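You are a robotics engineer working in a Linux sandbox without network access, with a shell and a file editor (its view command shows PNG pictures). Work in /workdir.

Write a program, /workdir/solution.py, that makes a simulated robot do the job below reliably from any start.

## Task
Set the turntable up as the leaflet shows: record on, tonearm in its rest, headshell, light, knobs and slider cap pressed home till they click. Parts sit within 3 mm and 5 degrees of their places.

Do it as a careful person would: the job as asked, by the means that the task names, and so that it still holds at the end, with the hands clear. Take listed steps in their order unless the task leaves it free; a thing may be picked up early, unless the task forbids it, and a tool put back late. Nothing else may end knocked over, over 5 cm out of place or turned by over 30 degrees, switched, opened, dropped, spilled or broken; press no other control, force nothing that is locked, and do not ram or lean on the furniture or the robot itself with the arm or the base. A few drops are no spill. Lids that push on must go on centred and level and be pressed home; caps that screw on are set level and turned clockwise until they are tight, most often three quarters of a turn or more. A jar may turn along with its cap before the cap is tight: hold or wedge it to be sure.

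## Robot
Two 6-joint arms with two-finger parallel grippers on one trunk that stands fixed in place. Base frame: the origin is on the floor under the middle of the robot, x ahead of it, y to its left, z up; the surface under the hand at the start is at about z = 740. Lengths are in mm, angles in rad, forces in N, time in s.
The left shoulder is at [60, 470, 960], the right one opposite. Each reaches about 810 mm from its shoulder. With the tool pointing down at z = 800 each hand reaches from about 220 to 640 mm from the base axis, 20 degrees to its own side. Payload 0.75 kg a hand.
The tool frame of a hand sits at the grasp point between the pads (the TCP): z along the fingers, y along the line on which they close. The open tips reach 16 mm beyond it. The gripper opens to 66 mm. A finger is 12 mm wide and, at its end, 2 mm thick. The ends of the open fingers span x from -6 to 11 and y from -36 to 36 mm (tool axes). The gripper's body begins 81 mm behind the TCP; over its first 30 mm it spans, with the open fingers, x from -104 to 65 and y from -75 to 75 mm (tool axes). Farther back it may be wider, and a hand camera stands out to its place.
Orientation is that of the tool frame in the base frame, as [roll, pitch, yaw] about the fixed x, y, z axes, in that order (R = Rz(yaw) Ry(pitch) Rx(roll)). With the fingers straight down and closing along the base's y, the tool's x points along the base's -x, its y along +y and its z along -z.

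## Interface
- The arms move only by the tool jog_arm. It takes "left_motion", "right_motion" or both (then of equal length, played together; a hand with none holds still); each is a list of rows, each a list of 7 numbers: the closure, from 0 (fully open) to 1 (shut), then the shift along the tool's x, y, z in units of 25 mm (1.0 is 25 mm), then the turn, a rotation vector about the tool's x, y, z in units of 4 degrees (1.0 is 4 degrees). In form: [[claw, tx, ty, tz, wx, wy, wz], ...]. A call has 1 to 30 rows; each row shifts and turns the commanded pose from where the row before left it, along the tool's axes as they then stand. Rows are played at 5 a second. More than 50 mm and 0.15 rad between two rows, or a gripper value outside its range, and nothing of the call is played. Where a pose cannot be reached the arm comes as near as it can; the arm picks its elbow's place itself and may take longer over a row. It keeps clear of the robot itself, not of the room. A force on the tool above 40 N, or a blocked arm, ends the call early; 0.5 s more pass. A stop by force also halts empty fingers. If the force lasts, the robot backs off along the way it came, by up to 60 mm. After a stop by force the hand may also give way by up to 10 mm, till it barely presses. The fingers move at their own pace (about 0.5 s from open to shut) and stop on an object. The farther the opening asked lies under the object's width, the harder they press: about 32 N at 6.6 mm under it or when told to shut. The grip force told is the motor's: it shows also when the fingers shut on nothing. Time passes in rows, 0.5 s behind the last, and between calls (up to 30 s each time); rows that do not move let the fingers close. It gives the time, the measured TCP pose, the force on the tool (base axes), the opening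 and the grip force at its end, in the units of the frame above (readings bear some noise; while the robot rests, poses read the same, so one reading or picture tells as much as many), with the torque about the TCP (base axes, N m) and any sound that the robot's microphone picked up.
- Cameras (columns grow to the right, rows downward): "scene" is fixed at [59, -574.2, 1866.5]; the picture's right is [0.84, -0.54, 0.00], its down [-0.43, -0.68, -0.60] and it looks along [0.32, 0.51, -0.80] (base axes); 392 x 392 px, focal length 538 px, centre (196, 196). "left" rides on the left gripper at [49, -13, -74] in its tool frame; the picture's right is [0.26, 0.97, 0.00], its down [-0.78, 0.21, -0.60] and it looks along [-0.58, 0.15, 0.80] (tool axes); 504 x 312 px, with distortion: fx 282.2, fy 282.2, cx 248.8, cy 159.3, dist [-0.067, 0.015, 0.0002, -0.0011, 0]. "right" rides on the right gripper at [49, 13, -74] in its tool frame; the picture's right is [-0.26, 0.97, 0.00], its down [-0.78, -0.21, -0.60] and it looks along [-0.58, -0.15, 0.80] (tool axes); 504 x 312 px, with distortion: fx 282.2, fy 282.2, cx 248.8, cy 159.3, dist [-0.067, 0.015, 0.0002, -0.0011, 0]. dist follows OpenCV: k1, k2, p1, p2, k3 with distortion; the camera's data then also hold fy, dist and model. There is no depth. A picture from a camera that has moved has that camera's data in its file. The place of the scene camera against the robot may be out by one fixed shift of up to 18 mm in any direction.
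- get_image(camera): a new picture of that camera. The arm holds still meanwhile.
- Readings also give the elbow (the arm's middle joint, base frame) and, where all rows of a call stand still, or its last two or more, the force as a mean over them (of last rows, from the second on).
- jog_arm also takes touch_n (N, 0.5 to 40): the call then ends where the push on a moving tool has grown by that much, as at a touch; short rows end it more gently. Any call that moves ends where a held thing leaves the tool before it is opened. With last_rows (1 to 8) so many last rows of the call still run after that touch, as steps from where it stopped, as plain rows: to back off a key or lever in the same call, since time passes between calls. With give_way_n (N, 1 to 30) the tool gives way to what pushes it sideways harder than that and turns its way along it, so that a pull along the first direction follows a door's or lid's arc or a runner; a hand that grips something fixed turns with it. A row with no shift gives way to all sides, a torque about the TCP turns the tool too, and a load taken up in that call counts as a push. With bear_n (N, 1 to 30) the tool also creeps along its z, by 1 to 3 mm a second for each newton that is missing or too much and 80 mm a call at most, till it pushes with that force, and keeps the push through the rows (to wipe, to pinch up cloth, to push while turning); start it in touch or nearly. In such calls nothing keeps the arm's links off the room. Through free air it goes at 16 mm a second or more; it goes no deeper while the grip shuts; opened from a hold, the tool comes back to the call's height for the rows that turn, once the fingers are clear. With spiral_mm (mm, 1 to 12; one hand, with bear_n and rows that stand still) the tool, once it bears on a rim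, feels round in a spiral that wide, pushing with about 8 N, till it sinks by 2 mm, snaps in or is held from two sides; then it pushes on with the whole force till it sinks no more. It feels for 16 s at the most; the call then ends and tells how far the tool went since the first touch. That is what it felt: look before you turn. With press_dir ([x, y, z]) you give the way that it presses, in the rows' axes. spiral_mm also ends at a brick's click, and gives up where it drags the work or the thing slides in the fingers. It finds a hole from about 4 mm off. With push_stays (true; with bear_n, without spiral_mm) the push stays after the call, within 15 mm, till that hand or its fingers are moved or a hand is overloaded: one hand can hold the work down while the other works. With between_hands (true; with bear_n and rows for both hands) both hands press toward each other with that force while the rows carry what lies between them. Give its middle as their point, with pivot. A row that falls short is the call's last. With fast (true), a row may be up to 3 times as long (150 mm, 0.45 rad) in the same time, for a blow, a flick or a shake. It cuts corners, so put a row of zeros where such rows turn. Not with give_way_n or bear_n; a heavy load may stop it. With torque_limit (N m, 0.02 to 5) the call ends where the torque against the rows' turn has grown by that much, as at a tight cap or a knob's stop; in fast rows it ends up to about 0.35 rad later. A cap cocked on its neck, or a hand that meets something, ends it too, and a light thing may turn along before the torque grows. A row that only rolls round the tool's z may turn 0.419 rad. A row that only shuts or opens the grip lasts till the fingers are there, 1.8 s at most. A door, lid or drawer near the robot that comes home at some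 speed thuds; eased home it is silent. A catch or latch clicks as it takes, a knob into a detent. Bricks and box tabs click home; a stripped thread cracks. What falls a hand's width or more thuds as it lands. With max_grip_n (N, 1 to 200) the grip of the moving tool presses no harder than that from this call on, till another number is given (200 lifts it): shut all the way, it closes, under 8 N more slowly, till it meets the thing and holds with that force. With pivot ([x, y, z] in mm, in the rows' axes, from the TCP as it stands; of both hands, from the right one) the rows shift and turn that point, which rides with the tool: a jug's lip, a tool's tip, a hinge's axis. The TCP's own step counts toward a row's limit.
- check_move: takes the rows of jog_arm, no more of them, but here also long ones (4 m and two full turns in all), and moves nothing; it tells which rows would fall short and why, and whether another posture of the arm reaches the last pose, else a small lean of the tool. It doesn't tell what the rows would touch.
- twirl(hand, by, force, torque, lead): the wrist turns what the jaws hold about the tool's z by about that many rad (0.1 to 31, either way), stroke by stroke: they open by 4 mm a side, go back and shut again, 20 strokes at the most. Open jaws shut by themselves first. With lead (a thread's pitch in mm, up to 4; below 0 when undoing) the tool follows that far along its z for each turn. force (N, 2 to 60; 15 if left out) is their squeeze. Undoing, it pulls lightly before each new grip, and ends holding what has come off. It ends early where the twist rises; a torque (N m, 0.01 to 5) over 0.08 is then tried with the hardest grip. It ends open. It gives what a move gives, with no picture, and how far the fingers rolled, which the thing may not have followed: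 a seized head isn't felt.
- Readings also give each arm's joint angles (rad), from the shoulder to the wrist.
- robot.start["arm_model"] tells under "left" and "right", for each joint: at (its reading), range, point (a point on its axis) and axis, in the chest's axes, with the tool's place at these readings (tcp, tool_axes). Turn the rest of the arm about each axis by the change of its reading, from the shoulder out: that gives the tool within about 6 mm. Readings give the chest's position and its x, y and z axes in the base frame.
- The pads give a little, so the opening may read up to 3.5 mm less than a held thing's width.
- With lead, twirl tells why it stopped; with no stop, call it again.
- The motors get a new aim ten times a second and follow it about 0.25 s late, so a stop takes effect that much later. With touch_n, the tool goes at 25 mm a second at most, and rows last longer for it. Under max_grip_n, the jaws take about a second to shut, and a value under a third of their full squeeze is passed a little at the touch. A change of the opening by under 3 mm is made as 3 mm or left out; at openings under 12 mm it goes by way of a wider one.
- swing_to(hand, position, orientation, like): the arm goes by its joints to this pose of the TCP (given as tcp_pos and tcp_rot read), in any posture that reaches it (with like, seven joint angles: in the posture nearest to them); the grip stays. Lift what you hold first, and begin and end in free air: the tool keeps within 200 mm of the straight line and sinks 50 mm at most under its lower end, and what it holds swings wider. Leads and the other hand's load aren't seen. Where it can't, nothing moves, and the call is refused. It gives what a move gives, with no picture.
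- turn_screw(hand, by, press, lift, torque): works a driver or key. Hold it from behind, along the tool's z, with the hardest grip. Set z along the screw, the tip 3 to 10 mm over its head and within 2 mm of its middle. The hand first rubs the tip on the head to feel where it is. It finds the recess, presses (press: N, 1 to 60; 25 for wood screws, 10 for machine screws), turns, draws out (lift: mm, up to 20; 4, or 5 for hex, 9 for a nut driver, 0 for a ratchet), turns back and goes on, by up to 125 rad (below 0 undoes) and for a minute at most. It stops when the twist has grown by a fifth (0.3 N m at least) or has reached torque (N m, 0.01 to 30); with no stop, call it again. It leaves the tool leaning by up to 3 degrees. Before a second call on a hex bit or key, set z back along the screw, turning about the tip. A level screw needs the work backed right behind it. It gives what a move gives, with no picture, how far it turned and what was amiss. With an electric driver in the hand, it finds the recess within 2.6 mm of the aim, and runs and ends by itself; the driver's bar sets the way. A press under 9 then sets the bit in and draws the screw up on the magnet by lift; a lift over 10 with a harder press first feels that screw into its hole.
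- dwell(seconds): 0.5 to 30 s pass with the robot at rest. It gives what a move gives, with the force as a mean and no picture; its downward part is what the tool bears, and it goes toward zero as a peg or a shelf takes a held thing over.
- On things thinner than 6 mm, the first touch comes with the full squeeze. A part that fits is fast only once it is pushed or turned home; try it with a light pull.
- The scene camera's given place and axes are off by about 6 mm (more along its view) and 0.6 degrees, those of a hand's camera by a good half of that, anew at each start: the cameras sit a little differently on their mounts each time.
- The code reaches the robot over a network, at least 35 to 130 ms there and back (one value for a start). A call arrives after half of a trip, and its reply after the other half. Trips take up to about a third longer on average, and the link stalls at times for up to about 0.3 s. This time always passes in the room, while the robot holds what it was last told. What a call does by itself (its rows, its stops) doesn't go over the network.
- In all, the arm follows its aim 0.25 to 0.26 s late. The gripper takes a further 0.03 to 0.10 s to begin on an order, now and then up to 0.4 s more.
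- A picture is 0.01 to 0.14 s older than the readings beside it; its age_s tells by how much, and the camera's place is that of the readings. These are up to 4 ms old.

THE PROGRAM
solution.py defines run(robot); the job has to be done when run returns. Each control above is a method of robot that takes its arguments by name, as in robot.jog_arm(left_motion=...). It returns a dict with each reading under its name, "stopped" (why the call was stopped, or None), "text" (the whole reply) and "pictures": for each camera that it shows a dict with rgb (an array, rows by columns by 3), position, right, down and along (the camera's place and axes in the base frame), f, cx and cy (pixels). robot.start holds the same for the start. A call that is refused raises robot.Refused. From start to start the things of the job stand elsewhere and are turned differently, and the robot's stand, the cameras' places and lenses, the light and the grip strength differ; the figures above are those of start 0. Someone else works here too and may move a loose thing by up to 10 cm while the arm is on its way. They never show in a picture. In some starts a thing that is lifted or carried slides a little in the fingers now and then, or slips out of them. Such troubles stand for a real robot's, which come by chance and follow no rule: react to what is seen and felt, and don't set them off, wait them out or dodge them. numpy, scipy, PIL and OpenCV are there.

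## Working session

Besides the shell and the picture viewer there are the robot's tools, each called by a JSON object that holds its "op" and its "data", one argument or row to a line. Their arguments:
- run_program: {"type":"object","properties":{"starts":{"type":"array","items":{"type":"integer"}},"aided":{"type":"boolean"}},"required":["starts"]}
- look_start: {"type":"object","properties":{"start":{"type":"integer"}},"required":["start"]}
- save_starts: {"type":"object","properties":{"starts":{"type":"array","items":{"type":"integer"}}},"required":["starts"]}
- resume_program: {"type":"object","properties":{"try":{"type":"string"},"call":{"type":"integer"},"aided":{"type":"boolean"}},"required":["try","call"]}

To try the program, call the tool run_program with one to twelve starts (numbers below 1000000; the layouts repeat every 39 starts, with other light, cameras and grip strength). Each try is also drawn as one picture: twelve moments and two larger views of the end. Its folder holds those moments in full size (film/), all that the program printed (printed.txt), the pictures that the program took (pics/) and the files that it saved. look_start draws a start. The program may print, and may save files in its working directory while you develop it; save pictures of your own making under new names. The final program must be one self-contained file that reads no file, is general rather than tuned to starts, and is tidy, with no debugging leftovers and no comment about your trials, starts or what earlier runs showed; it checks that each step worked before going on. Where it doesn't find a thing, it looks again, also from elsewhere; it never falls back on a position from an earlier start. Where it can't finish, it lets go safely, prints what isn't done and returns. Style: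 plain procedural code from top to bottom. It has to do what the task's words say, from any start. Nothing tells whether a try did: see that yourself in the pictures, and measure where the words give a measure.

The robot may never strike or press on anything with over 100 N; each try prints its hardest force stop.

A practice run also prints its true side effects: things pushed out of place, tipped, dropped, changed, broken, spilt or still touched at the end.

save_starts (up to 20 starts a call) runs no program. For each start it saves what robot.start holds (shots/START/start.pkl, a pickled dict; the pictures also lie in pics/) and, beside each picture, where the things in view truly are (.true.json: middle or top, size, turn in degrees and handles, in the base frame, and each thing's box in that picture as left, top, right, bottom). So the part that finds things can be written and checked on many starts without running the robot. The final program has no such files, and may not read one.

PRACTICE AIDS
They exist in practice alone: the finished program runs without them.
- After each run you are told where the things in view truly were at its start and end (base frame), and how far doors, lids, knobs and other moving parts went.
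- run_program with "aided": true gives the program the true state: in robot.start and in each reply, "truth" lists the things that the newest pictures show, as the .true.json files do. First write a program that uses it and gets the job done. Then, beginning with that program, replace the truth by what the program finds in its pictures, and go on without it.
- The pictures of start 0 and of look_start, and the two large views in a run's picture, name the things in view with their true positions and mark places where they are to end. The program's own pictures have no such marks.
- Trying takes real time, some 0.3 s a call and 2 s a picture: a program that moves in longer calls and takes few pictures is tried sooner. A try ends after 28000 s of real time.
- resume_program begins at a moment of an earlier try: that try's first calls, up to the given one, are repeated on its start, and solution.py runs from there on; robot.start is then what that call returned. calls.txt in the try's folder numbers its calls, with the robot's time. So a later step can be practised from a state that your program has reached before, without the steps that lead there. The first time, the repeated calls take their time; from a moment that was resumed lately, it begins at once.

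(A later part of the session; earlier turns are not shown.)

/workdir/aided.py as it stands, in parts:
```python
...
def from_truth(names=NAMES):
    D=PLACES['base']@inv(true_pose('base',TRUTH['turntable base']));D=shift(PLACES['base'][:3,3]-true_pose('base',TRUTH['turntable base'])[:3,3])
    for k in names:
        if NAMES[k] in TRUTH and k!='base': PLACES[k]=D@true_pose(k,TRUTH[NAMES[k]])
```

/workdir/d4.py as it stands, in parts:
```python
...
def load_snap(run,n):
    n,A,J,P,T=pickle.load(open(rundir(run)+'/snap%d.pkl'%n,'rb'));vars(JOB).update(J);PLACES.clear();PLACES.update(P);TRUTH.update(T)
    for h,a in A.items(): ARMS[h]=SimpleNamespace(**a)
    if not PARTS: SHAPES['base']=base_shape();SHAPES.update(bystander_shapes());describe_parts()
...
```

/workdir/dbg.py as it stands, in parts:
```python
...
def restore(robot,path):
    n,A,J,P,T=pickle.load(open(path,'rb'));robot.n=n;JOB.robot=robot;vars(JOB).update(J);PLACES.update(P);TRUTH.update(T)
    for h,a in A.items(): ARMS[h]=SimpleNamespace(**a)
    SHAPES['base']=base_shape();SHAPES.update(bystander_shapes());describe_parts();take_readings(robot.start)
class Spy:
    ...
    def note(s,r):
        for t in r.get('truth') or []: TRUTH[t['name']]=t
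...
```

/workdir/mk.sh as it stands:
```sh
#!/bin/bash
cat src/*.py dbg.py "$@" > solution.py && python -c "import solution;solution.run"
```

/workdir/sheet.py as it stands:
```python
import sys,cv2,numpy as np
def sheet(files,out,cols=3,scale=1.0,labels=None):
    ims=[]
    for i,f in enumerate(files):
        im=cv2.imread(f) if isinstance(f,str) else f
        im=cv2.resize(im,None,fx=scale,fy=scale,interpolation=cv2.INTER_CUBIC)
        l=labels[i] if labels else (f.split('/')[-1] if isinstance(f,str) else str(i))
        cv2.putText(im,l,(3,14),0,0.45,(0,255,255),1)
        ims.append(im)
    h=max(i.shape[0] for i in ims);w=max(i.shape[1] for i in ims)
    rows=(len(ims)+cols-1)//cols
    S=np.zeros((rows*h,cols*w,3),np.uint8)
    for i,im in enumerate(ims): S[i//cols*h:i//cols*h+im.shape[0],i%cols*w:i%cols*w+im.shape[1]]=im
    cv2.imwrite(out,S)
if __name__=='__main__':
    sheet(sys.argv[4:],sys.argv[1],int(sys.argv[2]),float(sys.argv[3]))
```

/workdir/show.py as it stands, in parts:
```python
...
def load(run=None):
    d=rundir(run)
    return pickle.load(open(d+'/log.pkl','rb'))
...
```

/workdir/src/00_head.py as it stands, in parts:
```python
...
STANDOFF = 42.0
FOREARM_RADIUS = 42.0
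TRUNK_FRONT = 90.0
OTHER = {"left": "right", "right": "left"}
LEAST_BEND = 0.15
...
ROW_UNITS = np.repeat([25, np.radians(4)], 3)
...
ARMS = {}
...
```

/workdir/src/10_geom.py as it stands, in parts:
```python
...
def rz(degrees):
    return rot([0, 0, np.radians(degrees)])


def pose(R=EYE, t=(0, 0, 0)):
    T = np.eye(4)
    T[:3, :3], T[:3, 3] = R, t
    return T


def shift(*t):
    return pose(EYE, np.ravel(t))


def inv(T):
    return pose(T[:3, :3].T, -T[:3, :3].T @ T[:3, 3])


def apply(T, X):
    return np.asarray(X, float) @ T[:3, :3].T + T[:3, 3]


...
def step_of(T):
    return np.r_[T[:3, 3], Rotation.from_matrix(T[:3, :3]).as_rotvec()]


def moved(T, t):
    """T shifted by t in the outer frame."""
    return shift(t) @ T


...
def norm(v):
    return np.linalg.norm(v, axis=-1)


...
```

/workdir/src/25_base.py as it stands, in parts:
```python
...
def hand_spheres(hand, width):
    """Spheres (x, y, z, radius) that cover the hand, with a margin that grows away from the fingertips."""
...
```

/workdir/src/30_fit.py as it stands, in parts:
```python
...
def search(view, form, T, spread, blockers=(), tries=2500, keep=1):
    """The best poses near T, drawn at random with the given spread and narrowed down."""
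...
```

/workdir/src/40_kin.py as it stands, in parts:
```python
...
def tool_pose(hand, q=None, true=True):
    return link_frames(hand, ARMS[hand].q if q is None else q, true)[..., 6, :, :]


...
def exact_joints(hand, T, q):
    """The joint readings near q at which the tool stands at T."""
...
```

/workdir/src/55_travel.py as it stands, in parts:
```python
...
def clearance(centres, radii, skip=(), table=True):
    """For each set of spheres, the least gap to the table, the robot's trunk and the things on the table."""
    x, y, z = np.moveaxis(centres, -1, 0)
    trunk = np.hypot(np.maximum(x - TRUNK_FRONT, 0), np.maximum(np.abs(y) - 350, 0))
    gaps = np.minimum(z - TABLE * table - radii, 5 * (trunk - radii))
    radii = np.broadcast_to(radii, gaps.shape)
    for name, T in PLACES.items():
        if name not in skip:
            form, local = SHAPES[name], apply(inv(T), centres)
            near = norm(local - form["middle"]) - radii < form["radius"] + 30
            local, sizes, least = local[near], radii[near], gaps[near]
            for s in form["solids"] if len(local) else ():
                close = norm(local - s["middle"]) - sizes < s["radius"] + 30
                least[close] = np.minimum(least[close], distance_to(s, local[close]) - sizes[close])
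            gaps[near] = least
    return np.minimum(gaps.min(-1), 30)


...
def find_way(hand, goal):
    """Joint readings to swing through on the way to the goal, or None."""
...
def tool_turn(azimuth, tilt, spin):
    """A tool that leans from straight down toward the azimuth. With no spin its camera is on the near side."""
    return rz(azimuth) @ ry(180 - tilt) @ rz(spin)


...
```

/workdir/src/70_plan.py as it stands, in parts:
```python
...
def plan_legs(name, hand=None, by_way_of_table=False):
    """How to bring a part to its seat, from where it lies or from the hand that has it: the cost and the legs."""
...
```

```bash
cd /workdir && cat src/60_sight.py src/70_plan.py src/80_handle.py
```

```text
# ---------------------------------------------------------------- measuring things that are about where expected

def blockers_in(view, but):
    """The fingers and all things other than the named one, as they stand in a camera's frame."""
    eye = inv(view["T"])
    found = [(finger_shape(view["width"]), inv(camera_pose(view["hand"])), 0.8)]
    found += [(SHAPES[name], eye @ T, 0.3) for name, T in PLACES.items() if name != but and name != "base"]
    if "base" in PLACES and but != "base":
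        found.append((SHAPES["base"], eye @ PLACES["base"], -0.5))
    for hand, arm in ARMS.items():
        if arm.held not in (None, but):
            found.append((SHAPES[arm.held], eye @ tool_pose(hand) @ arm.hold, 1.5))
        if hand != view["hand"]:
            found.append((finger_shape(arm.width), eye @ tool_pose(hand), 2))
    return found


def add_sighting(view, found, stand):
    JOB.sightings.append(dict(hand=view["hand"], q=view["q"], stand=stand, T=found["T"], information=found["information"]))
    calibrate()
    view["T"] = tool_pose(view["hand"], view["q"]) @ camera_pose(view["hand"])


def sight_fingers(view):
    """Measures how the camera sits against the fingers."""
    eye = ARMS[view["hand"]].camera
    found = fit(view, finger_shape(view["width"]), inv(eye), carry_matrix(eye) * ERROR_SPREADS[7], tries=4000)
    if found["support"] > 0.7:
        add_sighting(view, found, None)
    return found["support"] > 0.7


def note_base():
    """Brings the base and the parts that sit on it up to date."""
    PLACES["base"] = JOB.stands[-1]
    for name, T in JOB.seated.items():
        PLACES[name] = PLACES["base"] @ T


def sight_base(view, learn=True):
    """The base's pose as this picture shows it, or None. The arm's calibration learns from it."""
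    stand = len(JOB.stands) - 1
    expected, A, noise = sighting_slopes(view["hand"], view["q"], stand)
    spread = np.linalg.cholesky(2 * A @ JOB.doubt @ A.T + 16 * noise)
    blockers = blockers_in(view, "base")
    found = fit(view, SHAPES["base"], expected, spread, blockers, tries=6000, keep=3)
    trace("base", view, found)
    if found["support"] < 0.7 or found["count"] < 60:
        return None
    if learn and found["count"] > 100:
        add_sighting(view, refine(view, SHAPES["base"], found["T"], found["T"], 3 * spread, blockers, (1, 0.7)), stand)
        note_base()
    return view["T"] @ found["T"]


def measure(view, name, T, axes, sizes, tries=2500):
    """Fits a thing whose pose T is known to within the sizes: three shifts and three turns in the frame axes."""
    spread = carry_matrix(inv(T) @ axes) * sizes
    found = fit(view, SHAPES[name], inv(view["T"]) @ T, spread, blockers_in(view, name), tries)
    trace(name, view, found)
    return SimpleNamespace(T=view["T"] @ found["T"], support=found["support"], count=found["count"],
                           evidence=found["evidence"], good=found["support"] > 0.6 and found["count"] > 25)


def sight_lying(view, name, doubt=3.0):
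    """Measures a thing that lies near its noted place, and notes the new one."""
    T = PLACES[name]
    tilt = 0.03 if name in DISCS else 0.008
    found = measure(view, name, T, shift(apply(T, SHAPES[name]["middle"])), [doubt, doubt, 1, tilt, tilt, doubt / 50])
    if found.good:
        PLACES[name] = found.T
    return found.good


def sight_held(view, hand):
    """Measures how a part sits in a hand."""
    arm, tool = ARMS[hand], tool_pose(hand)
    for sizes in ([2, 0.6, 2, 0.025, 0.06, 0.025], [6, 1, 6, 0.12, 0.3, 0.15]):
        found = measure(view, arm.held, tool @ arm.hold, tool @ shift(TIP - [0, 0, 5]), sizes)
        if found.good:
            trace("hold", change=step_of(inv(tool) @ found.T @ inv(arm.hold)))
            arm.hold = inv(tool) @ found.T
            return True
    return False


# ---------------------------------------------------------------- choosing hands and holds
# A stop is a pose of a part, with all the stances in which a hand can hold it there.
# A leg takes the part from one stop to another in one hand and with one hold.

def seat_poses(name):
    """Poses in which a part may be brought to its seat. A disc comes in a little aslant and is let go above it."""
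    part, seat = PARTS[name], PLACES["base"] @ PARTS[name].seat
    if name in DISCS:
        return np.array([seat @ pose(rz(turn)) @ shift(0, 0, 10) @ pose(ry(-slant))
                         for turn in range(0, 360, 5) for slant in (3, 6)])
    if name == "platter":
        return np.array([seat @ pose(rz(turn)) @ T for turn in range(0, 120, 10) for T in part.turns])
    return seat @ part.turns


def askew_tools(name, tools):
    """Tool poses that meet a part a little askew, so that it turns as the fingers shut, and what they cost."""
    tips, found = tools @ shift(TIP - [0, 0, 5]), [(tools, 0.0)]
    for angle in (-13, -7, 7, 13):
        found.append((tips @ pose(rx(angle)) @ shift([0, 0, 5] - TIP), 2 + abs(angle) / 3))
    for angle in (-36, -24, -12, 12, 24, 36) if name in ("light", "cap") else ():
        turned_tips = tips.copy()
        turned_tips[..., :3, :3] = rz(angle) @ tips[..., :3, :3]
        found.append((turned_tips @ shift([0, 0, 5] - TIP), 2 + abs(angle) / 6))
    return found


def make_stop(name, holds, poses, leave, seat=False, askew=False):
    """The reachable stances for a part in any of the poses, from which it can be taken away by the shift leave."""
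    exact, found = poses[None] @ holds[:, None], []
    for tools, price in askew_tools(name, exact) if askew else [(exact, 0.0)]:
        wrist = tools[..., 2, 3] - 97 * tools[..., 2, 2] - 60 * np.abs(tools[..., 2, 1])
        hold, turn = np.nonzero((tools[..., 2, 2] < 0.1) & (wrist > TABLE + 10) & (seat | (np.abs(tools[..., 2, 1]) < 0.3)))
        tools = tools[hold, turn]
        extra = price + (np.arccos(np.clip(-tools[:, 2, 2], -1, 1)) / 0.9) ** 2
        extra += (name not in DISCS) * (1 if seat else 30) * exact[hold, turn, 2, 1] ** 2
        for (h, hand), side in product(enumerate(ARMS), (1, -1)):
            q = np.array([rough_joints(hand, T, side) for T in (tools, tools @ shift(0, 0, -STANDOFF), shift(leave) @ tools)])
            room = joint_room(hand, q).min(0) - (np.ptp(q, axis=0).max(1) > 0.8)
            bend = (q[..., 2] * JOINT_SIGNS[hand][2]).min(0)
            cost = extra + 2 * np.exp(-np.maximum(room, 0) / 0.12) + 3 * np.exp((0.35 - bend) / 0.3) + 0.25 * np.abs(q[0, :, 3])
            k = np.flatnonzero(room > 0.02)
            found.append((h * len(holds) + hold[k], cost[k], tools[k], poses[turn[k]], q[1, k], q[2, k], np.full(len(k), price > 0)))
    stop = dict(zip(("way", "cost", "tool", "pose", "back", "away", "askew"), map(np.concatenate, zip(*found))))
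    return SimpleNamespace(**stop, opening=np.zeros(len(stop["way"])), leave=leave, seat=seat)


def check_stance(name, stop, k, hand, width):
    """Settles how far the fingers open in a stance, and adds to its cost for passing close to other things."""
    T, options = stop.tool[k], []
    path = np.array([T @ shift(0, 0, -back) for back in (0, 10, 24, STANDOFF)] + [moved(T, stop.leave)])
    forearm = clearance(forearm_centres(link_frames(hand, stop.back[k][None])), FOREARM_RADIUS)[0]
    skew = np.abs(np.sin(np.arccos(np.abs(T[:3, 1] @ stop.pose[k][:3, :3]).max().clip(0, 1)))) * stop.askew[k]
    for play_room, price in ((16, 0), (8, 0.5 if stop.seat else 1.5)):
        opening = min(FULL_OPENING, width + play_room + 30 * skew)
        gap = min(hand_clearance(hand, path, opening, [name]).min(), forearm)
        options.append((price + 3 * np.exp(-gap / 2) if gap > 0.3 else np.inf, opening))
        if options[0][0] < 1.2:
            break
    price, stop.opening[k] = min(options)
    stop.cost[k] += price


def free_spots(name):
    """A few spots spread over the table at which a part can be set down."""
    grid = np.array([(x, y, TABLE + 12) for x in range(250, 520, 15) for y in range(-345, 346, 15)], float)
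    gaps = clearance(grid[:, None], np.array([SHAPES[name]["radius"] + 5]), [name], table=False)
    spots = []
    for aim in ((300, 0), (330, 130), (330, -130), (360, 260), (360, -260), (450, 240), (450, -240)):
        k = np.argmin(norm(grid[:, :2] - aim) - 5 * gaps + 1000 * (gaps < 5))
        if gaps[k] >= 5 and all(norm(grid[k, :2] - other[:2]) > 50 for other in spots):
            spots.append(grid[k] - [0, 0, 12])
    return spots


def staging_poses(name):
    part = PARTS[name]
    for spot, rest in product(free_spots(name), part.rests):
        centred = moved(rest, -(rest[:3, :3] @ SHAPES[name]["middle"]) * [1, 1, 0])
        for turn in range(0, 360, 360 if len(part.turns) > 6 and abs(rest[2, 2]) > 0.9 else 30):
            yield pose(rz(turn), spot) @ centred


def best_route(name, stops, widths, prices, held=None):
    """The cheapest chain of legs from the first stop to the second, by way of the others."""
    def cheapest(stop):
        costs = np.full(2 * len(widths), np.inf)
        np.minimum.at(costs, stop.way, stop.cost)
        return costs + np.tile(prices, 2) / 2

    costs = np.array([cheapest(stop) for stop in stops])
    if held:
        costs[0] = np.where(np.arange(costs.shape[1]) == held, 0, np.inf)
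    while True:
        to_go, routes = np.full(len(stops), np.inf), [[] for _ in stops]
        to_go[1] = 0
        for _ in range(3):
            onward = (costs + to_go[:, None])[1:]
            ends, total = onward.argmin(0) + 1, costs + onward.min(0) + LEG_COST
            routes = [[(a, ends[w], w)] + routes[ends[w]] if total[a, w] < to_go[a] else routes[a]
                      for a, w in enumerate(total.argmin(1))]
            to_go = np.minimum(to_go, total.min(1))
        legs, settled = [], True
        for a, b, way in routes[0]:
            hand, hold = list(ARMS)[way // len(widths)], way % len(widths)
            ends = []
            for i in (a, b)[bool(held) and a == 0:]:
                stop = stops[i]
                k = np.argmin(np.where(stop.way == way, stop.cost, np.inf))
                if not stop.opening[k]:
                    check_stance(name, stop, k, hand, widths[hold])
                    costs[i], settled = cheapest(stop), False
                ends.append(SimpleNamespace(**{key: getattr(stop, key)[k] for key in STANCE_KEYS}, leave=stop.leave, seat=stop.seat))
            legs.append(SimpleNamespace(hand=hand, hold=hold, start=ends[0], end=ends[-1]))
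        if settled:
            return to_go[0], legs


def plan_legs(name, hand=None, by_way_of_table=False):
    """How to bring a part to its seat, from where it lies or from the hand that has it: the cost and the legs."""
    part, lift = PARTS[name], UP * (42 if name in DISCS else 22)
    holds, widths, prices, held = part.holds, part.widths, part.costs, None
    if hand:
        holds, widths, prices = np.r_[holds, [inv(ARMS[hand].hold)]], np.r_[widths, ARMS[hand].width + 2], np.r_[prices, 0]
        held = (list(ARMS).index(hand) + 1) * len(holds) - 1
    seat = make_stop(name, holds, seat_poses(name), PLACES["base"][:3, :3] @ part.way * -(part.engaged + part.hover), seat=True)
    if by_way_of_table:
        seat.cost[seat.way == held] = np.inf
    start = np.zeros((0, 4, 4)) if hand else PLACES[name] @ part.turns
    stops = [make_stop(name, holds, start, lift), seat]
    cost, legs = best_route(name, stops, widths, prices, held)
    if cost > 2 * LEG_COST + 3:
        stops[0] = make_stop(name, holds, start, lift, askew=True)
        stops += [make_stop(name, holds, T @ part.turns, lift) for T in staging_poses(name)]
        for stop in stops[2:] if hand else ():
            stop.cost[(stop.way % len(holds) == len(holds) - 1) & (stop.way != held)] = np.inf
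        cost, legs = best_route(name, stops, widths, prices, held)
    trace("plan", name=name, cost=cost, legs=legs)
    return cost, legs


# ---------------------------------------------------------------- picking up and putting down

def go_to(hand, T, like):
    travel(hand, exact_joints(hand, T, like))
    play(hand, [], rest=3)


def pick_up(name, leg):
    hand, arm, stance = leg.hand, ARMS[leg.hand], leg.start
    set_opening(hand, stance.opening)
    go_to(hand, stance.tool @ shift(0, 0, -STANDOFF), stance.back)
    before = PLACES[name]
    if not sight_lying(take_picture(hand), name):
        raise Setback(f"the {name} isn't where it was")
    T = PLACES[name] @ inv(before) @ stance.tool
    glide(hand, T @ shift(0, 0, -16), pace=8)
    trace("glide", miss=gap_between(tool_pose(hand), T @ shift(0, 0, -16), TIP))
    settle(hand, T @ shift(0, 0, -16), TIP, 1.2, T[:3, 2])
    glide(hand, T, pace=5)
    trace("glide", miss=gap_between(tool_pose(hand), T, TIP))
    settle(hand, T, TIP, 1.0)
    trace("settled", miss=gap_between(tool_pose(hand), T, TIP))
    set_opening(hand, 0)
    trace("shut", width=arm.width, wanted=PARTS[name].widths[leg.hold], miss=gap_between(tool_pose(hand), T, TIP))
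    arm.held, arm.hold = name, inv(tool_pose(hand)) @ PLACES.pop(name)
    glide(hand, moved(tool_pose(hand), stance.leave), pace=6)
    trace("lifted", width=arm.width, miss=gap_between(tool_pose(hand), moved(T, stance.leave), TIP))
    if not sight_held(take_picture(hand), hand) and name not in DISCS:
        raise Setback(f"the {name} isn't in the hand")


def let_go(hand, opening):
    """Opens the fingers and draws them back."""
    arm = ARMS[hand]
    PLACES[arm.held], arm.held = tool_pose(hand) @ arm.hold, None
    glide(hand, tool_pose(hand), free=False)
    set_opening(hand, opening)
    glide(hand, tool_pose(hand) @ shift(0, 0, -STANDOFF), pace=6)


def set_down(name, leg):
    hand, stance = leg.hand, leg.end
    go_to(hand, moved(stance.tool, stance.leave), stance.away)
    sight_held(take_picture(hand), hand)
    T = stance.pose @ inv(ARMS[hand].hold)
    glide(hand, moved(T, 4 * UP), pace=6)
    glide(hand, moved(T, -1.5 * UP), pace=3, free=False)
    trace("down", miss=gap_between(tool_pose(hand), T, TIP))
    let_go(hand, stance.opening)
    sight_lying(take_picture(hand), name)


def press(hand, way, force, rows=8, **options):
    return play(hand, [], rest=rows, bear_n=force, press_dir=(way @ tool_pose(hand, ARMS[hand].aim, true=False)[:3, :3]).tolist(), **options)


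def seat_frame(view, name):
    """The base as the picture shows it, shifted by as much as the part that takes the named one sits off its place."""
    base, host = sight_base(view), PARTS[name].host
    base = PLACES["base"] if base is None else base
    if host not in JOB.seated:
        return base
    nominal, T = PARTS[host].seat, base @ JOB.seated[host]
    found = measure(view, host, T, shift(T[:3, 3]), [0.4, 0.4, 0.4, 0.004, 0.004, 0.008], tries=300)
    actual = inv(base) @ found.T if found.good else JOB.seated[host]
    trace("host", off=actual[:3, 3] - nominal[:3, 3])
    return base @ (shift(actual[:3, 3] - nominal[:3, 3]) if PARTS[host].round else actual @ inv(nominal))


def come_close(hand, entry, way, nose, hover):
    """Comes up to the entry in steps that all go the same way, so that no joint has to turn back at the end."""
    for left in (0.6 * hover, 0.3 * hover, 0):
        glide(hand, moved(entry, -way * left), pace=4)
        trace("close", miss=gap_between(tool_pose(hand), moved(entry, -way * left), nose))
    settle(hand, entry, nose, 0.6, way, tries=4)


def look_at_result(name, hand):
    part = PARTS[name]
    view = take_picture(hand)
    base = sight_base(view)
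    base = PLACES["base"] if base is None else base
    found = measure(view, name, PLACES[name], shift(PLACES[name][:3, 3]), [2, 2, 2, 0.04, 0.04, 0.04])
    JOB.seated[name] = inv(base) @ found.T
    trace("result", off=(inv(base) @ found.T)[:3, 3] - part.seat[:3, 3], tilt=np.degrees(np.arccos(min(1, abs((base @ part.seat)[:3, 2] @ found.T[:3, 2])))))
    note_base()


def seat_part(name, leg):
    hand, arm, stance, part = leg.hand, ARMS[leg.hand], leg.end, PARTS[name]
    hover = moved(stance.tool, stance.leave)
    go_to(hand, hover @ shift(0, 0, -25), stance.away)
    sight_base(take_picture(hand))
    glide(hand, hover, pace=8)
    view = take_picture(hand)
    base = seat_frame(view, name)
    sight_held(view, hand)
    way = base[:3, :3] @ part.way
    T = base @ inv(leg.base) @ stance.pose @ inv(arm.hold)
    nose = apply(arm.hold, part.nose)

    def off():
        gap = gap_between(T, tool_pose(hand), nose)
        return np.r_[gap[:3] @ base[:3, :3], np.degrees(gap[3:] @ base[:3, :3])]

    come_close(hand, moved(T, -way * (part.engaged + 1.5)), way, nose, min(part.hover, 12) - 1.5)
    trace("settled", off=off())
    for depth in np.linspace(part.engaged, 0, int(part.engaged / 7) + 2)[1:]:
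        glide(hand, moved(T, -way * depth), pace=3, free=False)
        trace("in", depth=depth, off=off(), force=arm.force)
        if -off()[:3] @ part.way > max(depth + 2.5, part.engaged - 3):
            press(hand, way, 4, spiral_mm=4)
            trace("spiral", off=off(), force=arm.force)
            break
    if name == "counterweight":
        glide(hand, T, pace=3, free=False)
        trace("back", off=off(), force=arm.force)
    for force in (4, 8, 12, 16, 20, 25, 30) if part.clicks else () if name == "counterweight" else (4,):
        press(hand, way, force, rows=5)
        trace("pressed", n=force, off=off(), force=arm.force)
        if "click" in JOB.reply["text"]:
            break
    let_go(hand, stance.opening)
    look_at_result(name, hand)


def watch(hand, target, distance):
    """Takes a camera to a view from well above."""
    azimuth = heading(target - SHOULDERS[hand])
    choices = list(product(range(-40, 41, 20), range(0, 61, 10), range(0, 360, 30)))
    turns = [tool_turn(azimuth + a, tilt, spin) for a, tilt, spin in choices]
    aim = camera_pose(hand)[:3, :3] @ unit([0, -0.24, 1])
    return go_to_view(hand, target, distance, turns, [np.arccos(-(R @ aim)[2]) * 4 for R in turns])


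def lay_disc(name, leg):
    hand, arm, stance, part = leg.hand, ARMS[leg.hand], leg.end, PARTS[name]
    watcher = OTHER[hand]
    hover = moved(stance.tool, stance.leave)
    go_to(hand, moved(hover, 25 * UP), stance.away)
    glide(hand, hover, pace=8)
    watch(watcher, apply(PLACES["base"], (-30, 5, DECK + 40)), 270)

    def look(sizes):
        view = take_picture(watcher)
        base = seat_frame(view, name)
        found = measure(view, name, tool_pose(hand) @ arm.hold, tool_pose(hand) @ shift(0, 0, 85), sizes)
        trace("disc", change=step_of(inv(tool_pose(hand)) @ found.T @ inv(arm.hold)), off=(inv(base @ part.seat) @ found.T)[:3, 3])
        return base, found.T

    base, disc = look([4, 2, 4, 0.04, 0.01, 0.04])
    arm.hold = inv(tool_pose(hand)) @ disc
    centre = apply(arm.hold, (0, 0, 1))
    goal = apply(base @ inv(leg.base) @ stance.pose, (0, 0, 1))
    T = moved(stance.tool, goal - apply(stance.tool, centre))
    come_close(hand, moved(T, UP * (part.engaged + 1.5)), -UP, centre, 10)
    look([1, 1, 1, 0.01, 0.01, 0.01])
    for depth in (part.engaged - 3, 5, 0):
        glide(hand, moved(T, UP * depth), pace=3, free=False)
        trace("in", depth=depth, miss=gap_between(tool_pose(hand), moved(T, UP * depth), centre))
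    look([2, 5, 2, 0.08, 0.01, 0.03])
    let_go(hand, 14)
    PLACES[name] = base @ part.seat
    look_at_result(name, watcher)


def fit_part(name):
    while True:
        _, legs = plan_legs(name)
        if not legs:
            raise Setback("no plan")
        park(OTHER[legs[0].hand])
        pick_up(name, legs[0])
        _, legs = plan_legs(name, legs[0].hand)
        if legs[0].end.seat:
            legs[0].base = PLACES["base"]
            return (lay_disc if name in DISCS else seat_part)(name, legs[0])
        set_down(name, legs[0])
```

```bash
cd /workdir && cat dbg.py aided.py e4.py d3.py d4.py p0.py truthmap.py
```

```text
# ================= development aids
import pickle, time
LOG=[];TRUTH={}
np.set_printoptions(precision=2,suppress=True,linewidth=200)
def fmt(x):
    if isinstance(x,np.ndarray): return '['+' '.join('%.1f'%(v*(57.3 if len(x)==6 and i>2 and fmt.rad else 1)) for i,v in enumerate(x))+']'
    return '%.1f'%x if isinstance(x,float) else str(x)
def trace(tag,view=None,found=None,**k):
    head='%4d %4.0f '%(JOB.robot.n,JOB.reply['clock'])
    if tag=='plan':
        lean=lambda T:np.degrees(np.arccos(-T[2,2]))
        print(head+'PLAN %s %.1f'%(k['name'],k['cost']-LEG_COST*len(k['legs'])),'+'.join('%s%s%.0f/%.0f(%s)'%(l.hand[0].upper(),'*'*int(l.start.askew),lean(l.start.tool),lean(l.end.tool),'cam below' if l.end.tool[2,0]<0 else 'cam above') for l in k['legs']));return
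    o=[]
    for a,b in k.items(): fmt.rad=a in('miss','change');o.append(a+' '+fmt(b))
    if found is not None: o.insert(0,'v%d support %.2f count %d surprise %.1f'%(view['i'],found['support'],found['count'],found.get('surprise',0)));view.setdefault('fits',[]).append((tag,found))
    print(head+tag,*o)
def snap(label):
    n=JOB.robot.n;print('SNAP',n,label)
    pickle.dump((n,{h:dict(vars(a)) for h,a in ARMS.items()},{k:v for k,v in vars(JOB).items() if k not in('robot','reply')},PLACES,TRUTH),open('snap%d.pkl'%n,'wb'))
def restore(robot,path):
    n,A,J,P,T=pickle.load(open(path,'rb'));robot.n=n;JOB.robot=robot;vars(JOB).update(J);PLACES.update(P);TRUTH.update(T)
    for h,a in A.items(): ARMS[h]=SimpleNamespace(**a)
    SHAPES['base']=base_shape();SHAPES.update(bystander_shapes());describe_parts();take_readings(robot.start)
class Spy:
    def __init__(s,r): s.r=r;s.start=r.start;s.Refused=r.Refused;s.n=0;s.note(r.start)
    def note(s,r):
        for t in r.get('truth') or []: TRUTH[t['name']]=t
    def __getattr__(s,name):
        def f(**k):
            s.n+=1
            r=getattr(s.r,name)(**k);s.note(r)
            extra=[l for l in r['text'].split('\n') if not l.startswith(('clock','left','right','chest','truth')) and name!='get_image']
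            if extra or r['stopped']: print('     call',s.n,name,*[e[:150] for e in extra or [r['stopped']]],[a for a in r if not a.startswith(('left','right','chest')) and a not in('stopped','text','clock','pictures','truth')] or '')
            LOG.append(('call',dict(n=s.n,name=name,args=k,r={a:b for a,b in r.items() if a not in('pictures','text')})))
            return r
        return f
_mv=make_view
def make_view(hand,picture):
    v=_mv(hand,picture);v['n']=JOB.robot.n;v['i']=sum(t=='view' for t,_ in LOG);v['truth']=dict(TRUTH);v['places']=dict(PLACES);v['cam']=camera_pose(hand);LOG.append(('view',v));return v
def save():
    for t,v in LOG:
        if t=='view':
            for k in ('image','slopes','tints','classes'): v.pop(k,None)
    pickle.dump((LOG,{h:dict(vars(a)) for h,a in ARMS.items()},JOB.sightings,JOB.stands),open('log.pkl','wb'))
NAMES={'hub':'spindle hub','platter':'platter','slipmat':'slipmat','adapter':'single adapter','record':'vinyl record','tonearm':'tonearm','counterweight':'counterweight','headshell':'headshell','red knob':'red knob','yellow knob':'yellow knob','blue knob':'blue knob','cap':'slider cap','light':'target light','rack':'record rack','tray':'parts block','leaflet':'leaflet','base':'turntable base'}
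def true_pose(name,t):
    y=t['yaw'];c=np.array(t['centre']);R=rz(y)
    if name in('base','rack','tray','leaflet'): return pose(R,[c[0],c[1],TABLE])
    if name=='platter': R=rz(y+30)
    if t['tilt']>45:
        if name in('slipmat','record','counterweight'): R=rz(y)@rx(90)
        if name=='cap': R=rz(y+90)@rx(90)@rz(90)
        if name=='light': R=rz(y+90)@rx(90)
    m=SHAPES[name]['middle']*([0,1,1] if name=='headshell' else 1)
    T=pose(R,c-R@m)
    low=apply(T,SHAPES[name]['points'])[:,2].min()
    if abs(low-TABLE)<2: T[2,3]+=TABLE-low
    return T
def run(robot):
    robot=Spy(robot)
    try: job(robot)
    finally: save()
def thing(n): return np.array(TRUTH[n]['centre'])
def tour():
    for hand in ('right','left'):
        park(OTHER[hand])
        for spot,d,da,tilt,spin in [((90,0),330,0,10,0),((60,0),300,50,15,0),((60,0),300,-50,15,0),((70,20),280,0,20,90),((70,-20),280,0,30,180),((40,0),260,45,30,180),((40,0),260,-45,30,-90)]:
            tg=apply(PLACES['base'],(*spot,DECK));a=heading(tg-SHOULDERS[hand])
            C=[(x,y,z) for x in(-30,-15,0,15,30) for y in(-10,0,10,20) for z in(-20,0,20)]
            if go_to_view(hand,tg,d,[tool_turn(a+da+x,tilt+y,spin+z) for x,y,z in C],[(abs(x)+2*abs(y)+abs(z))/15 for x,y,z in C]):
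                sight_base(take_picture(hand))
        print(hand,1e3*ARMS[hand].errors[range(1,7),3+JOINT_AXES],ARMS[hand].errors[0,:3],ARMS[hand].errors[7,:3],[round(s['misfit']) for s in JOB.sightings])
def begin(robot):
    wake_up(robot);SHAPES['base']=base_shape();SHAPES.update(bystander_shapes());describe_parts()
    b=TRUTH['turntable base'];JOB.stands=[pose(rz(b['yaw']),[*b['centre'][:2],TABLE])];calibrate();JOB.doubt[-3:,-3:]=np.diag([4,4,1e-4]);PLACES['base']=JOB.stands[-1]
    for h in ARMS:
        v=make_view(h,robot.start['pictures'][h]);print('fingers',sight_fingers(v));JOB.doubt[-3:,-3:]=np.diag([4,4,1e-4]) if h=='left' else JOB.doubt[-3:,-3:];sight_base(v)
    park('left');park('right');robot.get_image(camera='scene')
    from_truth();tour();from_truth()
def from_truth(names=NAMES):
    D=PLACES['base']@inv(true_pose('base',TRUTH['turntable base']));D=shift(PLACES['base'][:3,3]-true_pose('base',TRUTH['turntable base'])[:3,3])
    for k in names:
        if NAMES[k] in TRUTH and k!='base': PLACES[k]=D@true_pose(k,TRUTH[NAMES[k]])
def job(robot):
    begin(robot)
    for name in PARTS:
        snap(name)
        for k in range(2):
            from_truth([name])
            try: fit_part(name);break
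            except Setback as e:
                print('SETBACK',e)
                if any(a.held for a in ARMS.values()): return
                for h in ARMS: park(h)
                robot.get_image(camera='scene')
import pickle,json,glob,time,sys
exec(''.join(open(f).read() for f in sorted(glob.glob('src/*.py'))))
from show import rundir,sheet
np.set_printoptions(precision=2,suppress=True,linewidth=200)
exec('def draw'+open('d2.py').read().split('def draw')[1])
def trace(*a,**k): pass
def getrun(run=None):
    LOG,A,JOB.sightings,JOB.stands=pickle.load(open(rundir(run)+'/log.pkl','rb'))[:4]
    for h,a in A.items(): ARMS[h]=SimpleNamespace(**a)
    V=[v for t,v in LOG if t=='view']
    for v in V: v['image']=v['rgb'].astype(np.float32)
    return V,[v for t,v in LOG if t=='call']
def crop_at(v,X,half,out=300,im=None,k=1):
    u=project(v,apply(inv(v['T']),X));im=v['rgb'][:,:,::-1].copy() if im is None else im
    M=np.array([[1,0,-((u[0]+.5)*k-half*k)],[0,1,-((u[1]+.5)*k-half*k)]])*out/(2*half*k)
    return cv2.warpAffine(im,M,(out,out),flags=cv2.INTER_CUBIC)
from d3 import *
exec(open('truthmap.py').read())
TRUTH={}
def load_snap(run,n):
    n,A,J,P,T=pickle.load(open(rundir(run)+'/snap%d.pkl'%n,'rb'));vars(JOB).update(J);PLACES.clear();PLACES.update(P);TRUTH.update(T)
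    for h,a in A.items(): ARMS[h]=SimpleNamespace(**a)
    if not PARTS: SHAPES['base']=base_shape();SHAPES.update(bystander_shapes());describe_parts()
def why(hand,q):
    c,r=arm_spheres(hand,q[None]);o={'floor/trunk':clearance(c,r,list(PLACES))[0]}
    for k in PLACES: o[k]=clearance(c,r,[j for j in PLACES if j!=k],table=False)[0]
    o['all']=arm_clearance(hand,q[None])[0]
    return {k:round(float(v),1) for k,v in o.items() if v<25}
from d3 import *
exec(open('truthmap.py').read())
def load_start(n):
    st=pickle.load(open(f'shots/{n}/start.pkl','rb'));T={}
    for f in glob.glob(f'shots/{n}/pics/*.true.json'):
        for t in json.load(open(f))['things']: T[t['name']]=t
    return st,T
def setup(n):
    st,T=load_start(n);wake_up(SimpleNamespace(start=st))
    if not PARTS: SHAPES['base']=base_shape();SHAPES.update(bystander_shapes());describe_parts()
    for k,v in NAMES.items():
        if v in T: PLACES[k]=true_pose(k,T[v])
    return st,T
if __name__=='__main__':
    import d3
    def tr(tag,name,cost,legs):
        lean=lambda T:np.degrees(np.arccos(-T[2,2]))
        print('%s %.0f'%(name[:4],cost-LEG_COST*len(legs)),'+'.join('%s%s%.0f/%.0f'%(l.hand[0].upper(),'*'*int(l.start.askew),lean(l.start.tool),lean(l.end.tool)) for l in legs),end=' | ')
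    d3.trace=tr
    for n in map(int,sys.argv[1:]):
        setup(n);t0=time.time();print(n,PLACES['base'][:2,3],'%.0f'%heading(PLACES['base'][:3,0]),end=': ')
        for k in PARTS:
            if k in PLACES:
                try: plan_legs(k)
                except Setback as e: pass
            else: print(k,'unseen',end=' | ')
            PLACES[k]=PLACES['base']@PARTS[k].seat
        print('%.0fs'%(time.time()-t0),flush=True)
NAMES={'hub':'spindle hub','platter':'platter','slipmat':'slipmat','adapter':'single adapter','record':'vinyl record','tonearm':'tonearm','counterweight':'counterweight','headshell':'headshell','red knob':'red knob','yellow knob':'yellow knob','blue knob':'blue knob','cap':'slider cap','light':'target light','rack':'record rack','tray':'parts block','leaflet':'leaflet','base':'turntable base'}
def true_pose(name,t):
    y=t['yaw'];c=np.array(t['centre']);R=rz(y)
    if name in('base','rack','tray','leaflet'): return pose(R,[c[0],c[1],TABLE])
    if name=='platter': R=rz(y+30)
    if t['tilt']>45:
        if name in('slipmat','record','counterweight'): R=rz(y)@rx(90)
        if name=='cap': R=rz(y+90)@rx(90)@rz(90)
        if name=='light': R=rz(y+90)@rx(90)
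    m=SHAPES[name]['middle']*([0,1,1] if name=='headshell' else 1)
    T=pose(R,c-R@m)
    low=apply(T,SHAPES[name]['points'])[:,2].min()
    if abs(low-TABLE)<2: T[2,3]+=TABLE-low
    return T
```

View /workdir/start0/pics/000_scene.png

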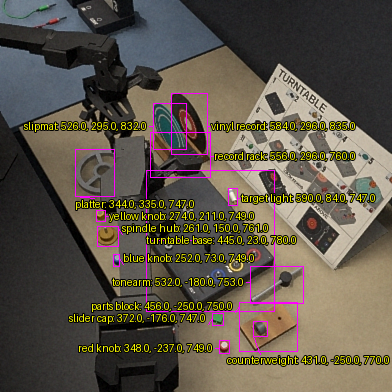

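```bash
cd /workdir && ls runs runs/016_start34 && cat show.py && cat runs/016_start34/calls.txt | sed -n 44,56p | cut -c1-250
```

```text
runs:
002_start1
004_start2
005_start27
006_start27
007_start27
008_start34
009_start13
009_start19
009_start23
010_start27
011_start34
012_start34
013_start34
014_start34
015_start34
016_start34

runs/016_start34:
calls.txt
film
film.png
log.pkl
pics
printed.txt
snap46.pkl
snap53.pkl
snap85.pkl
solution.py
import sys,pickle,glob,cv2,numpy as np
from sheet import sheet
def last(): return sorted(glob.glob('runs/*'),key=lambda s:int(s.split('/')[1].split('_')[0]))[-1]
def rundir(run):
    if not run: return last()
    a=str(run).split('_')
    return glob.glob(f'runs/{int(a[0]):03d}_start'+(a[1] if len(a)>1 else '*'))[0]
def load(run=None):
    d=rundir(run)
    return pickle.load(open(d+'/log.pkl','rb'))
def pics(L): return [d for t,d in L if t=='pic']
def show(P,out,cols=3,scale=1.3,crop=None):
    ims=[p['pic']['rgb'][:,:,::-1].copy() for p in P]
    if crop: ims=[i[crop[1]:crop[3],crop[0]:crop[2]] for i in ims]
    sheet(ims,out,cols,scale,[p['tag'] for p in P])
44 53.2 s swing_to
45 54.4 s jog_arm
46 54.5 s get_image
47 56.5 s jog_arm
48 58.5 s swing_to
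49 58.5 s get_image
50 60.1 s jog_arm
51 60.3 s get_image
52 61.9 s jog_arm
53 63.7 s swing_to
54 64.8 s jog_arm
55 64.9 s get_image
56 66.9 s jog_arm
```

```bash
cd /workdir && python - <<'E'
s=open('dbg.py').read()
s=s.replace("""            s.n+=1
            r=getattr(s.r,name)(**k);s.note(r)
""","""            r=getattr(s.r,name)(**k);s.note(r);s.n+=1
            if name=='check_move': return r
""")
open('dbg.py','w').write(s)
E
cat > e6.py <<'E'
def job(robot):
    restore(robot,'/workdir/runs/016_start34/snap46.pkl')
    from_truth(['hub'])
    _,legs=plan_legs('hub');st=legs[0].start;hand=legs[0].hand;arm=ARMS[hand]
    T=st.tool@shift(0,0,-STANDOFF);q=exact_joints(hand,T,st.back)
    print('now',arm.q,'goal',q,T,'other',ARMS['right'].q)
    way=find_way(hand,q);print(way)
    p=np.linspace(arm.q,q,10);print(tool_pose(hand,p)[:,:3,3])
    def chk(T):
        s=step_of(inv(tool_pose(hand,arm.aim,true=False))@T)/ROW_UNITS
        return robot.check_move(**{hand+'_motion':[[0.0,*s.tolist()]]})['text']
    print(chk(tool_pose(hand,q,true=False)))
    for d in ([30,0,0],[0,0,100],[60,0,0]): print(d,chk(moved(tool_pose(hand,q,true=False),d)))
E
./mk.sh aided.py e6.py
```

```text
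(no output)
```

{"op": "resume_program", "data": {
  "try": "016_start34",
  "call": 46,
  "aided": true
}}

```text
start 34: the program ran to its end; ended at 55 s after 4 calls; force stops 0; side effects: none; picture: runs/017_start34/film.png
truly, at the start (base frame, mm): turntable base middle [409.0, 17.0, 780.0], turned -96.0 degrees; spindle hub middle [217.0, 132.0, 761.0], turned -94.0 degrees; platter middle [287.0, 290.0, 747.0], turned -83.0 degrees; slipmat middle [503.0, 296.0, 832.0], turned -94.0 degrees; single adapter middle [203.0, -48.0, 748.0], turned -88.0 degrees; vinyl record middle [561.0, 292.0, 835.0], turned -94.0 degrees; tonearm middle [429.0, -189.0, 753.0], turned -94.0 degrees; counterweight middle [371.0, -258.0, 770.0], turned -91.0 degrees; headshell middle [271.0, -198.0, 749.0], turned -97.0 degrees; target light middle [378.0, -329.0, 747.0], turned 121.0 degrees; yellow knob middle [252.0, -258.0, 749.0], turned 51.0 degrees; blue knob middle [238.0, 51.0, 749.0], turned 85.0 degrees; slider cap middle [565.0, -265.0, 747.0], turned -84.0 degrees; record rack middle [533.0, 294.0, 760.0], turned -94.0 degrees; parts block middle [396.0, -257.0, 750.0], turned -91.0 degrees; leaflet middle [712.0, -54.0, 873.0], turned -97.0 degrees
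truly, at the end (base frame, mm): turntable base middle [409.0, 17.0, 780.0], turned -96.0 degrees; spindle hub middle [217.0, 132.0, 761.0], turned -94.0 degrees; platter middle [287.0, 290.0, 747.0], turned -83.0 degrees; slipmat middle [503.0, 296.0, 832.0], turned -94.0 degrees; single adapter middle [203.0, -48.0, 748.0], turned -88.0 degrees; vinyl record middle [561.0, 292.0, 835.0], turned -94.0 degrees; tonearm middle [429.0, -189.0, 753.0], turned -94.0 degrees; counterweight middle [371.0, -258.0, 770.0], turned -91.0 degrees; headshell middle [271.0, -198.0, 749.0], turned -97.0 degrees; target light middle [378.0, -329.0, 747.0], turned 121.0 degrees; red knob middle [209.0, -119.0, 749.0], turned 122.0 degrees; yellow knob middle [252.0, -258.0, 749.0], turned 51.0 degrees; blue knob middle [238.0, 51.0, 749.0], turned 85.0 degrees; slider cap middle [565.0, -265.0, 747.0], turned -84.0 degrees; record rack middle [533.0, 294.0, 760.0], turned -94.0 degrees; parts block middle [396.0, -257.0, 750.0], turned -91.0 degrees
  46   54 PLAN hub 0.4 L7/7(cam above)
now [0.79 0.4  1.51 0.51 0.96 0.35] goal [ 1.15  0.46  1.84 -0.01  0.95  0.03] [[ -0.43   0.9   -0.06 215.55]
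 [  0.89   0.44   0.12 122.51]
 [  0.13   0.    -0.99 804.18]
 [  0.     0.     0.     1.  ]] other [-0.1  -0.56  1.74  0.    1.45 -1.09]
[array([ 1.15,  0.46,  1.84, -0.01,  0.95,  0.03])]
[[362.17  52.14 938.96]
 [342.99  54.89 919.35]
 [324.21  59.21 900.85]
 [306.    64.99 883.51]
 [288.51  72.1  867.33]
 [271.85  80.42 852.34]
 [256.15  89.77 838.53]
 [241.49 100.02 825.92]
 [227.94 110.98 814.47]
 [215.55 122.51 804.18]]
left hand would fall short: row 1 (row 1: the arm would meet the robot's body; short by 15.0 mm and 0.07 rad; no clear posture reaches the last pose from here; it does with the tool turned by [-0.227, 0.471, 0.07] rad about the base axes)
[30, 0, 0] every row is in reach
[0, 0, 100] every row is in reach
[60, 0, 0] every row is in reach
```

```bash
cd /workdir && cat > e6.py <<'E'
import re
def job(robot):
    restore(robot,'/workdir/runs/016_start34/snap46.pkl')
    hand='left';arm=ARMS[hand];out=[]
    def chk(Ts):
        Ts=[tool_pose(hand,arm.aim,true=False)]+Ts
        return robot.check_move(**{hand+'_motion':[[0.0,*(step_of(inv(a)@b)/ROW_UNITS).tolist()] for a,b in zip(Ts,Ts[1:])]})['text']
    for y,z,tilt,az in [(130,800,0,0),(130,760,0,0),(-50,760,0,0),(250,760,0,0),(130,760,30,180),(130,760,30,-90),(130,900,0,0)]:
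        o=[]
        for spin in range(-180,180,30):
            R=tool_turn(az,tilt,0)@rz(spin)
            Ts=[pose(R,[330,y,z+60])]+[pose(R,[x,y,z]) for x in range(290,100,-8)]
            t=chk(Ts);m=re.search(r'row (\d+): ([^;]*)',t)
            k=int(m.group(1)) if m else 99
            o.append('%d%s'%(290-8*(k-3),'' if m and 'body' in m.group(2) else '?'))
            if m and 'body' in m.group(2) and k>2: out.append((Ts[k-2],Ts[k-1]))
            elif m: o[-1]+=m.group(2)[:14]
        print(y,z,tilt,az,o)
    pickle.dump(out,open('trunk.pkl','wb'))
E
./mk.sh aided.py e6.py
```

```text
(no output)
```

{"op": "resume_program", "data": {
  "try": "016_start34",
  "call": 46
}}

```text
start 34: the program ran to its end; ended at 61 s after 84 calls; force stops 0; side effects: none; picture: runs/018_start34/film.png
truly, at the start (base frame, mm): turntable base middle [409.0, 17.0, 780.0], turned -96.0 degrees; spindle hub middle [217.0, 132.0, 761.0], turned -94.0 degrees; platter middle [287.0, 290.0, 747.0], turned -83.0 degrees; slipmat middle [503.0, 296.0, 832.0], turned -94.0 degrees; single adapter middle [203.0, -48.0, 748.0], turned -88.0 degrees; vinyl record middle [561.0, 292.0, 835.0], turned -94.0 degrees; tonearm middle [429.0, -189.0, 753.0], turned -94.0 degrees; counterweight middle [371.0, -258.0, 770.0], turned -91.0 degrees; headshell middle [271.0, -198.0, 749.0], turned -97.0 degrees; target light middle [378.0, -329.0, 747.0], turned 121.0 degrees; yellow knob middle [252.0, -258.0, 749.0], turned 51.0 degrees; blue knob middle [238.0, 51.0, 749.0], turned 85.0 degrees; slider cap middle [565.0, -265.0, 747.0], turned -84.0 degrees; record rack middle [533.0, 294.0, 760.0], turned -94.0 degrees; parts block middle [396.0, -257.0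, 750.0], turned -91.0 degrees; leaflet middle [712.0, -54.0, 873.0], turned -97.0 degrees
truly, at the end (base frame, mm): turntable base middle [409.0, 17.0, 780.0], turned -96.0 degrees; spindle hub middle [217.0, 132.0, 761.0], turned -94.0 degrees; platter middle [287.0, 290.0, 747.0], turned -83.0 degrees; slipmat middle [503.0, 296.0, 832.0], turned -94.0 degrees; single adapter middle [203.0, -48.0, 748.0], turned -88.0 degrees; vinyl record middle [561.0, 292.0, 835.0], turned -94.0 degrees; tonearm middle [429.0, -189.0, 753.0], turned -94.0 degrees; counterweight middle [371.0, -258.0, 770.0], turned -91.0 degrees; headshell middle [271.0, -198.0, 749.0], turned -97.0 degrees; target light middle [378.0, -329.0, 747.0], turned 121.0 degrees; red knob middle [209.0, -119.0, 749.0], turned 122.0 degrees; yellow knob middle [252.0, -258.0, 749.0], turned 51.0 degrees; blue knob middle [238.0, 51.0, 749.0], turned 85.0 degrees; slider cap middle [565.0, -265.0, 747.0], turned -84.0 degrees; record rack middle [533.0, 294.0, 760.0], turned -94.0 degrees; parts block middle [396.0, -257.0, 750.0], turned -91.0 degrees
130 800 0 0 ['202', '306?joint 6 at its', '282?joint 6 at its', '234', '234', '218', '194', '226', '234', '234', '234', '226']
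130 760 0 0 ['210', '306?joint 6 at its', '274?joint 6 at its', '258', '250', '234', '242', '234', '250', '250', '250', '234']
-50 760 0 0 ['210', '306?joint 6 at its', '306?joint 6 at its', '258', '250', '234', '242', '234', '250', '250', '250', '234']
250 760 0 0 ['210', '306?joint 6 at its', '250', '258', '250', '234', '242', '234', '250', '250', '250', '234']
130 760 30 180 ['186', '210', '218', '218', '218', '202', '186', '306?joint 6 at its', '210', '218', '218', '210']
130 760 30 -90 ['258', '250', '234', '242', '242', '250', '250', '258', '266?joint 6 at its', '306?joint 6 at its', '282', '250']
130 900 0 0 ['-478?', '306?joint 6 at its', '282?joint 6 at its', '-478?', '-478?', '-478?', '-478?', '-478?', '-478?', '-478?', '-478?', '-478?']
```

```bash
cd /workdir && cat > t2.py <<'E'
from d4 import *
load_snap(16,46)
P=pickle.load(open('runs/018_start34/trunk.pkl','rb'))
S=hand_spheres('left',66)
def gap(T,X0,Z0,S):
    c=apply(T,S[:,:3]);d=np.c_[c[:,0]-X0,c[:,2]-Z0]
    return (norm(np.maximum(d,0))+np.minimum(d.max(1),0)-S[:,3]).min()
for name,SS in (('all',S),('noext',S[S[:,0]>-40])):
    best=[]
    for X0 in range(120,200,4):
        for Z0 in range(800,900,4):
            g=np.array([(gap(a,X0,Z0,SS)+gap(b,X0,Z0,SS))/2 for a,b in P]);best.append((g.std(),X0,Z0,g.mean(),g.max(),g.min()))
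    print(name,np.array(sorted(best)[:4]))
_,X0,Z0,*_=sorted(best)[0]
print(np.round([gap(b,X0,Z0,SS) for a,b in P]))
print(np.round([gap(b,X0,Z0,S) for a,b in P]))
E
python t2.py
```

```text
all [[  3.2  196.   856.   -22.72 -18.14 -31.  ]
 [  3.25 196.   860.   -24.07 -18.14 -32.  ]
 [  3.26 192.   856.   -20.04 -14.14 -28.  ]
 [  3.29 192.   852.   -18.61 -14.14 -27.  ]]
noext [[  6.83 196.   856.   -21.8   25.65 -31.  ]
 [  6.84 196.   852.   -20.37  26.84 -30.  ]
 [  6.95 156.   816.    22.25  68.79  10.86]
 [  6.95 144.   812.    34.38  81.02  22.86]]
[-24. -25. -26. -28. -28. -24. -26. -25. -27. -24. -23. -20. -21. -28. -28. -28. -21. -21. -21. -23. -23. -20. -21. -28. -28. -28. -21. -21. -21. -23. -23. -21. -20. -21. -28. -28. -28. -21. -21.
 -21. -23. -33. -23. -24. -24. -22. -27. -28. -30. -24. -24. -23. -27. -31. -28. -33. -32. -21. -35. -23.  22. -21.]
[-24. -25. -26. -28. -28. -24. -26. -25. -27. -24. -23. -20. -21. -28. -28. -28. -21. -21. -21. -23. -23. -20. -21. -28. -28. -28. -21. -21. -21. -23. -23. -21. -20. -21. -28. -28. -28. -21. -21.
 -21. -23. -33. -23. -24. -24. -22. -27. -28. -30. -24. -24. -23. -27. -31. -28. -33. -32. -21. -35. -23. -29. -32.]
```

```bash
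cd /workdir && cat >> t2.py <<'E'
for X0,Z0 in ((178,838),(180,840),(176,844),(182,836)):
    g=np.array([gap(b,X0,Z0,S) for a,b in P]);h=np.array([gap(a,X0,Z0,S) for a,b in P]);print(X0,Z0,g.max(),g.mean(),h.min(),h.max())
E
python t2.py | tail -4
python - <<'E'
import re
s=open('/workdir/src/55_travel.py').read()
s=s.replace("""    trunk = np.hypot(np.maximum(x - TRUNK_FRONT, 0), np.maximum(np.abs(y) - 350, 0))
""","""    trunk = np.minimum(np.hypot(np.maximum(x - TRUNK_FRONT, 0), np.maximum(np.abs(y) - 350, 0)),
                       np.hypot(np.maximum(x - STAND_FRONT, 0), np.maximum(z - STAND_TOP, 0)))
""")
open('/workdir/src/55_travel.py','w').write(s)
s=open('/workdir/src/00_head.py').read()
s=s.replace("TRUNK_FRONT = 90.0\n","TRUNK_FRONT, STAND_FRONT, STAND_TOP = 90.0, 182.0, 840.0\n")
open('/workdir/src/00_head.py','w').write(s)
E
```

```text
178 838 1.472205054244231 -6.600693391394899 -8.833740237971657 6.586228448267445
180 840 -1.2769170766839792 -8.695928605430208 -10.99999900356066 3.758836806279895
176 844 -1.895026825457201 -7.056345799813156 -10.507462858767807 5.855419288181946
182 836 1.0 -9.706501294621269 -12.05373076274182 5.4007575648881705
```

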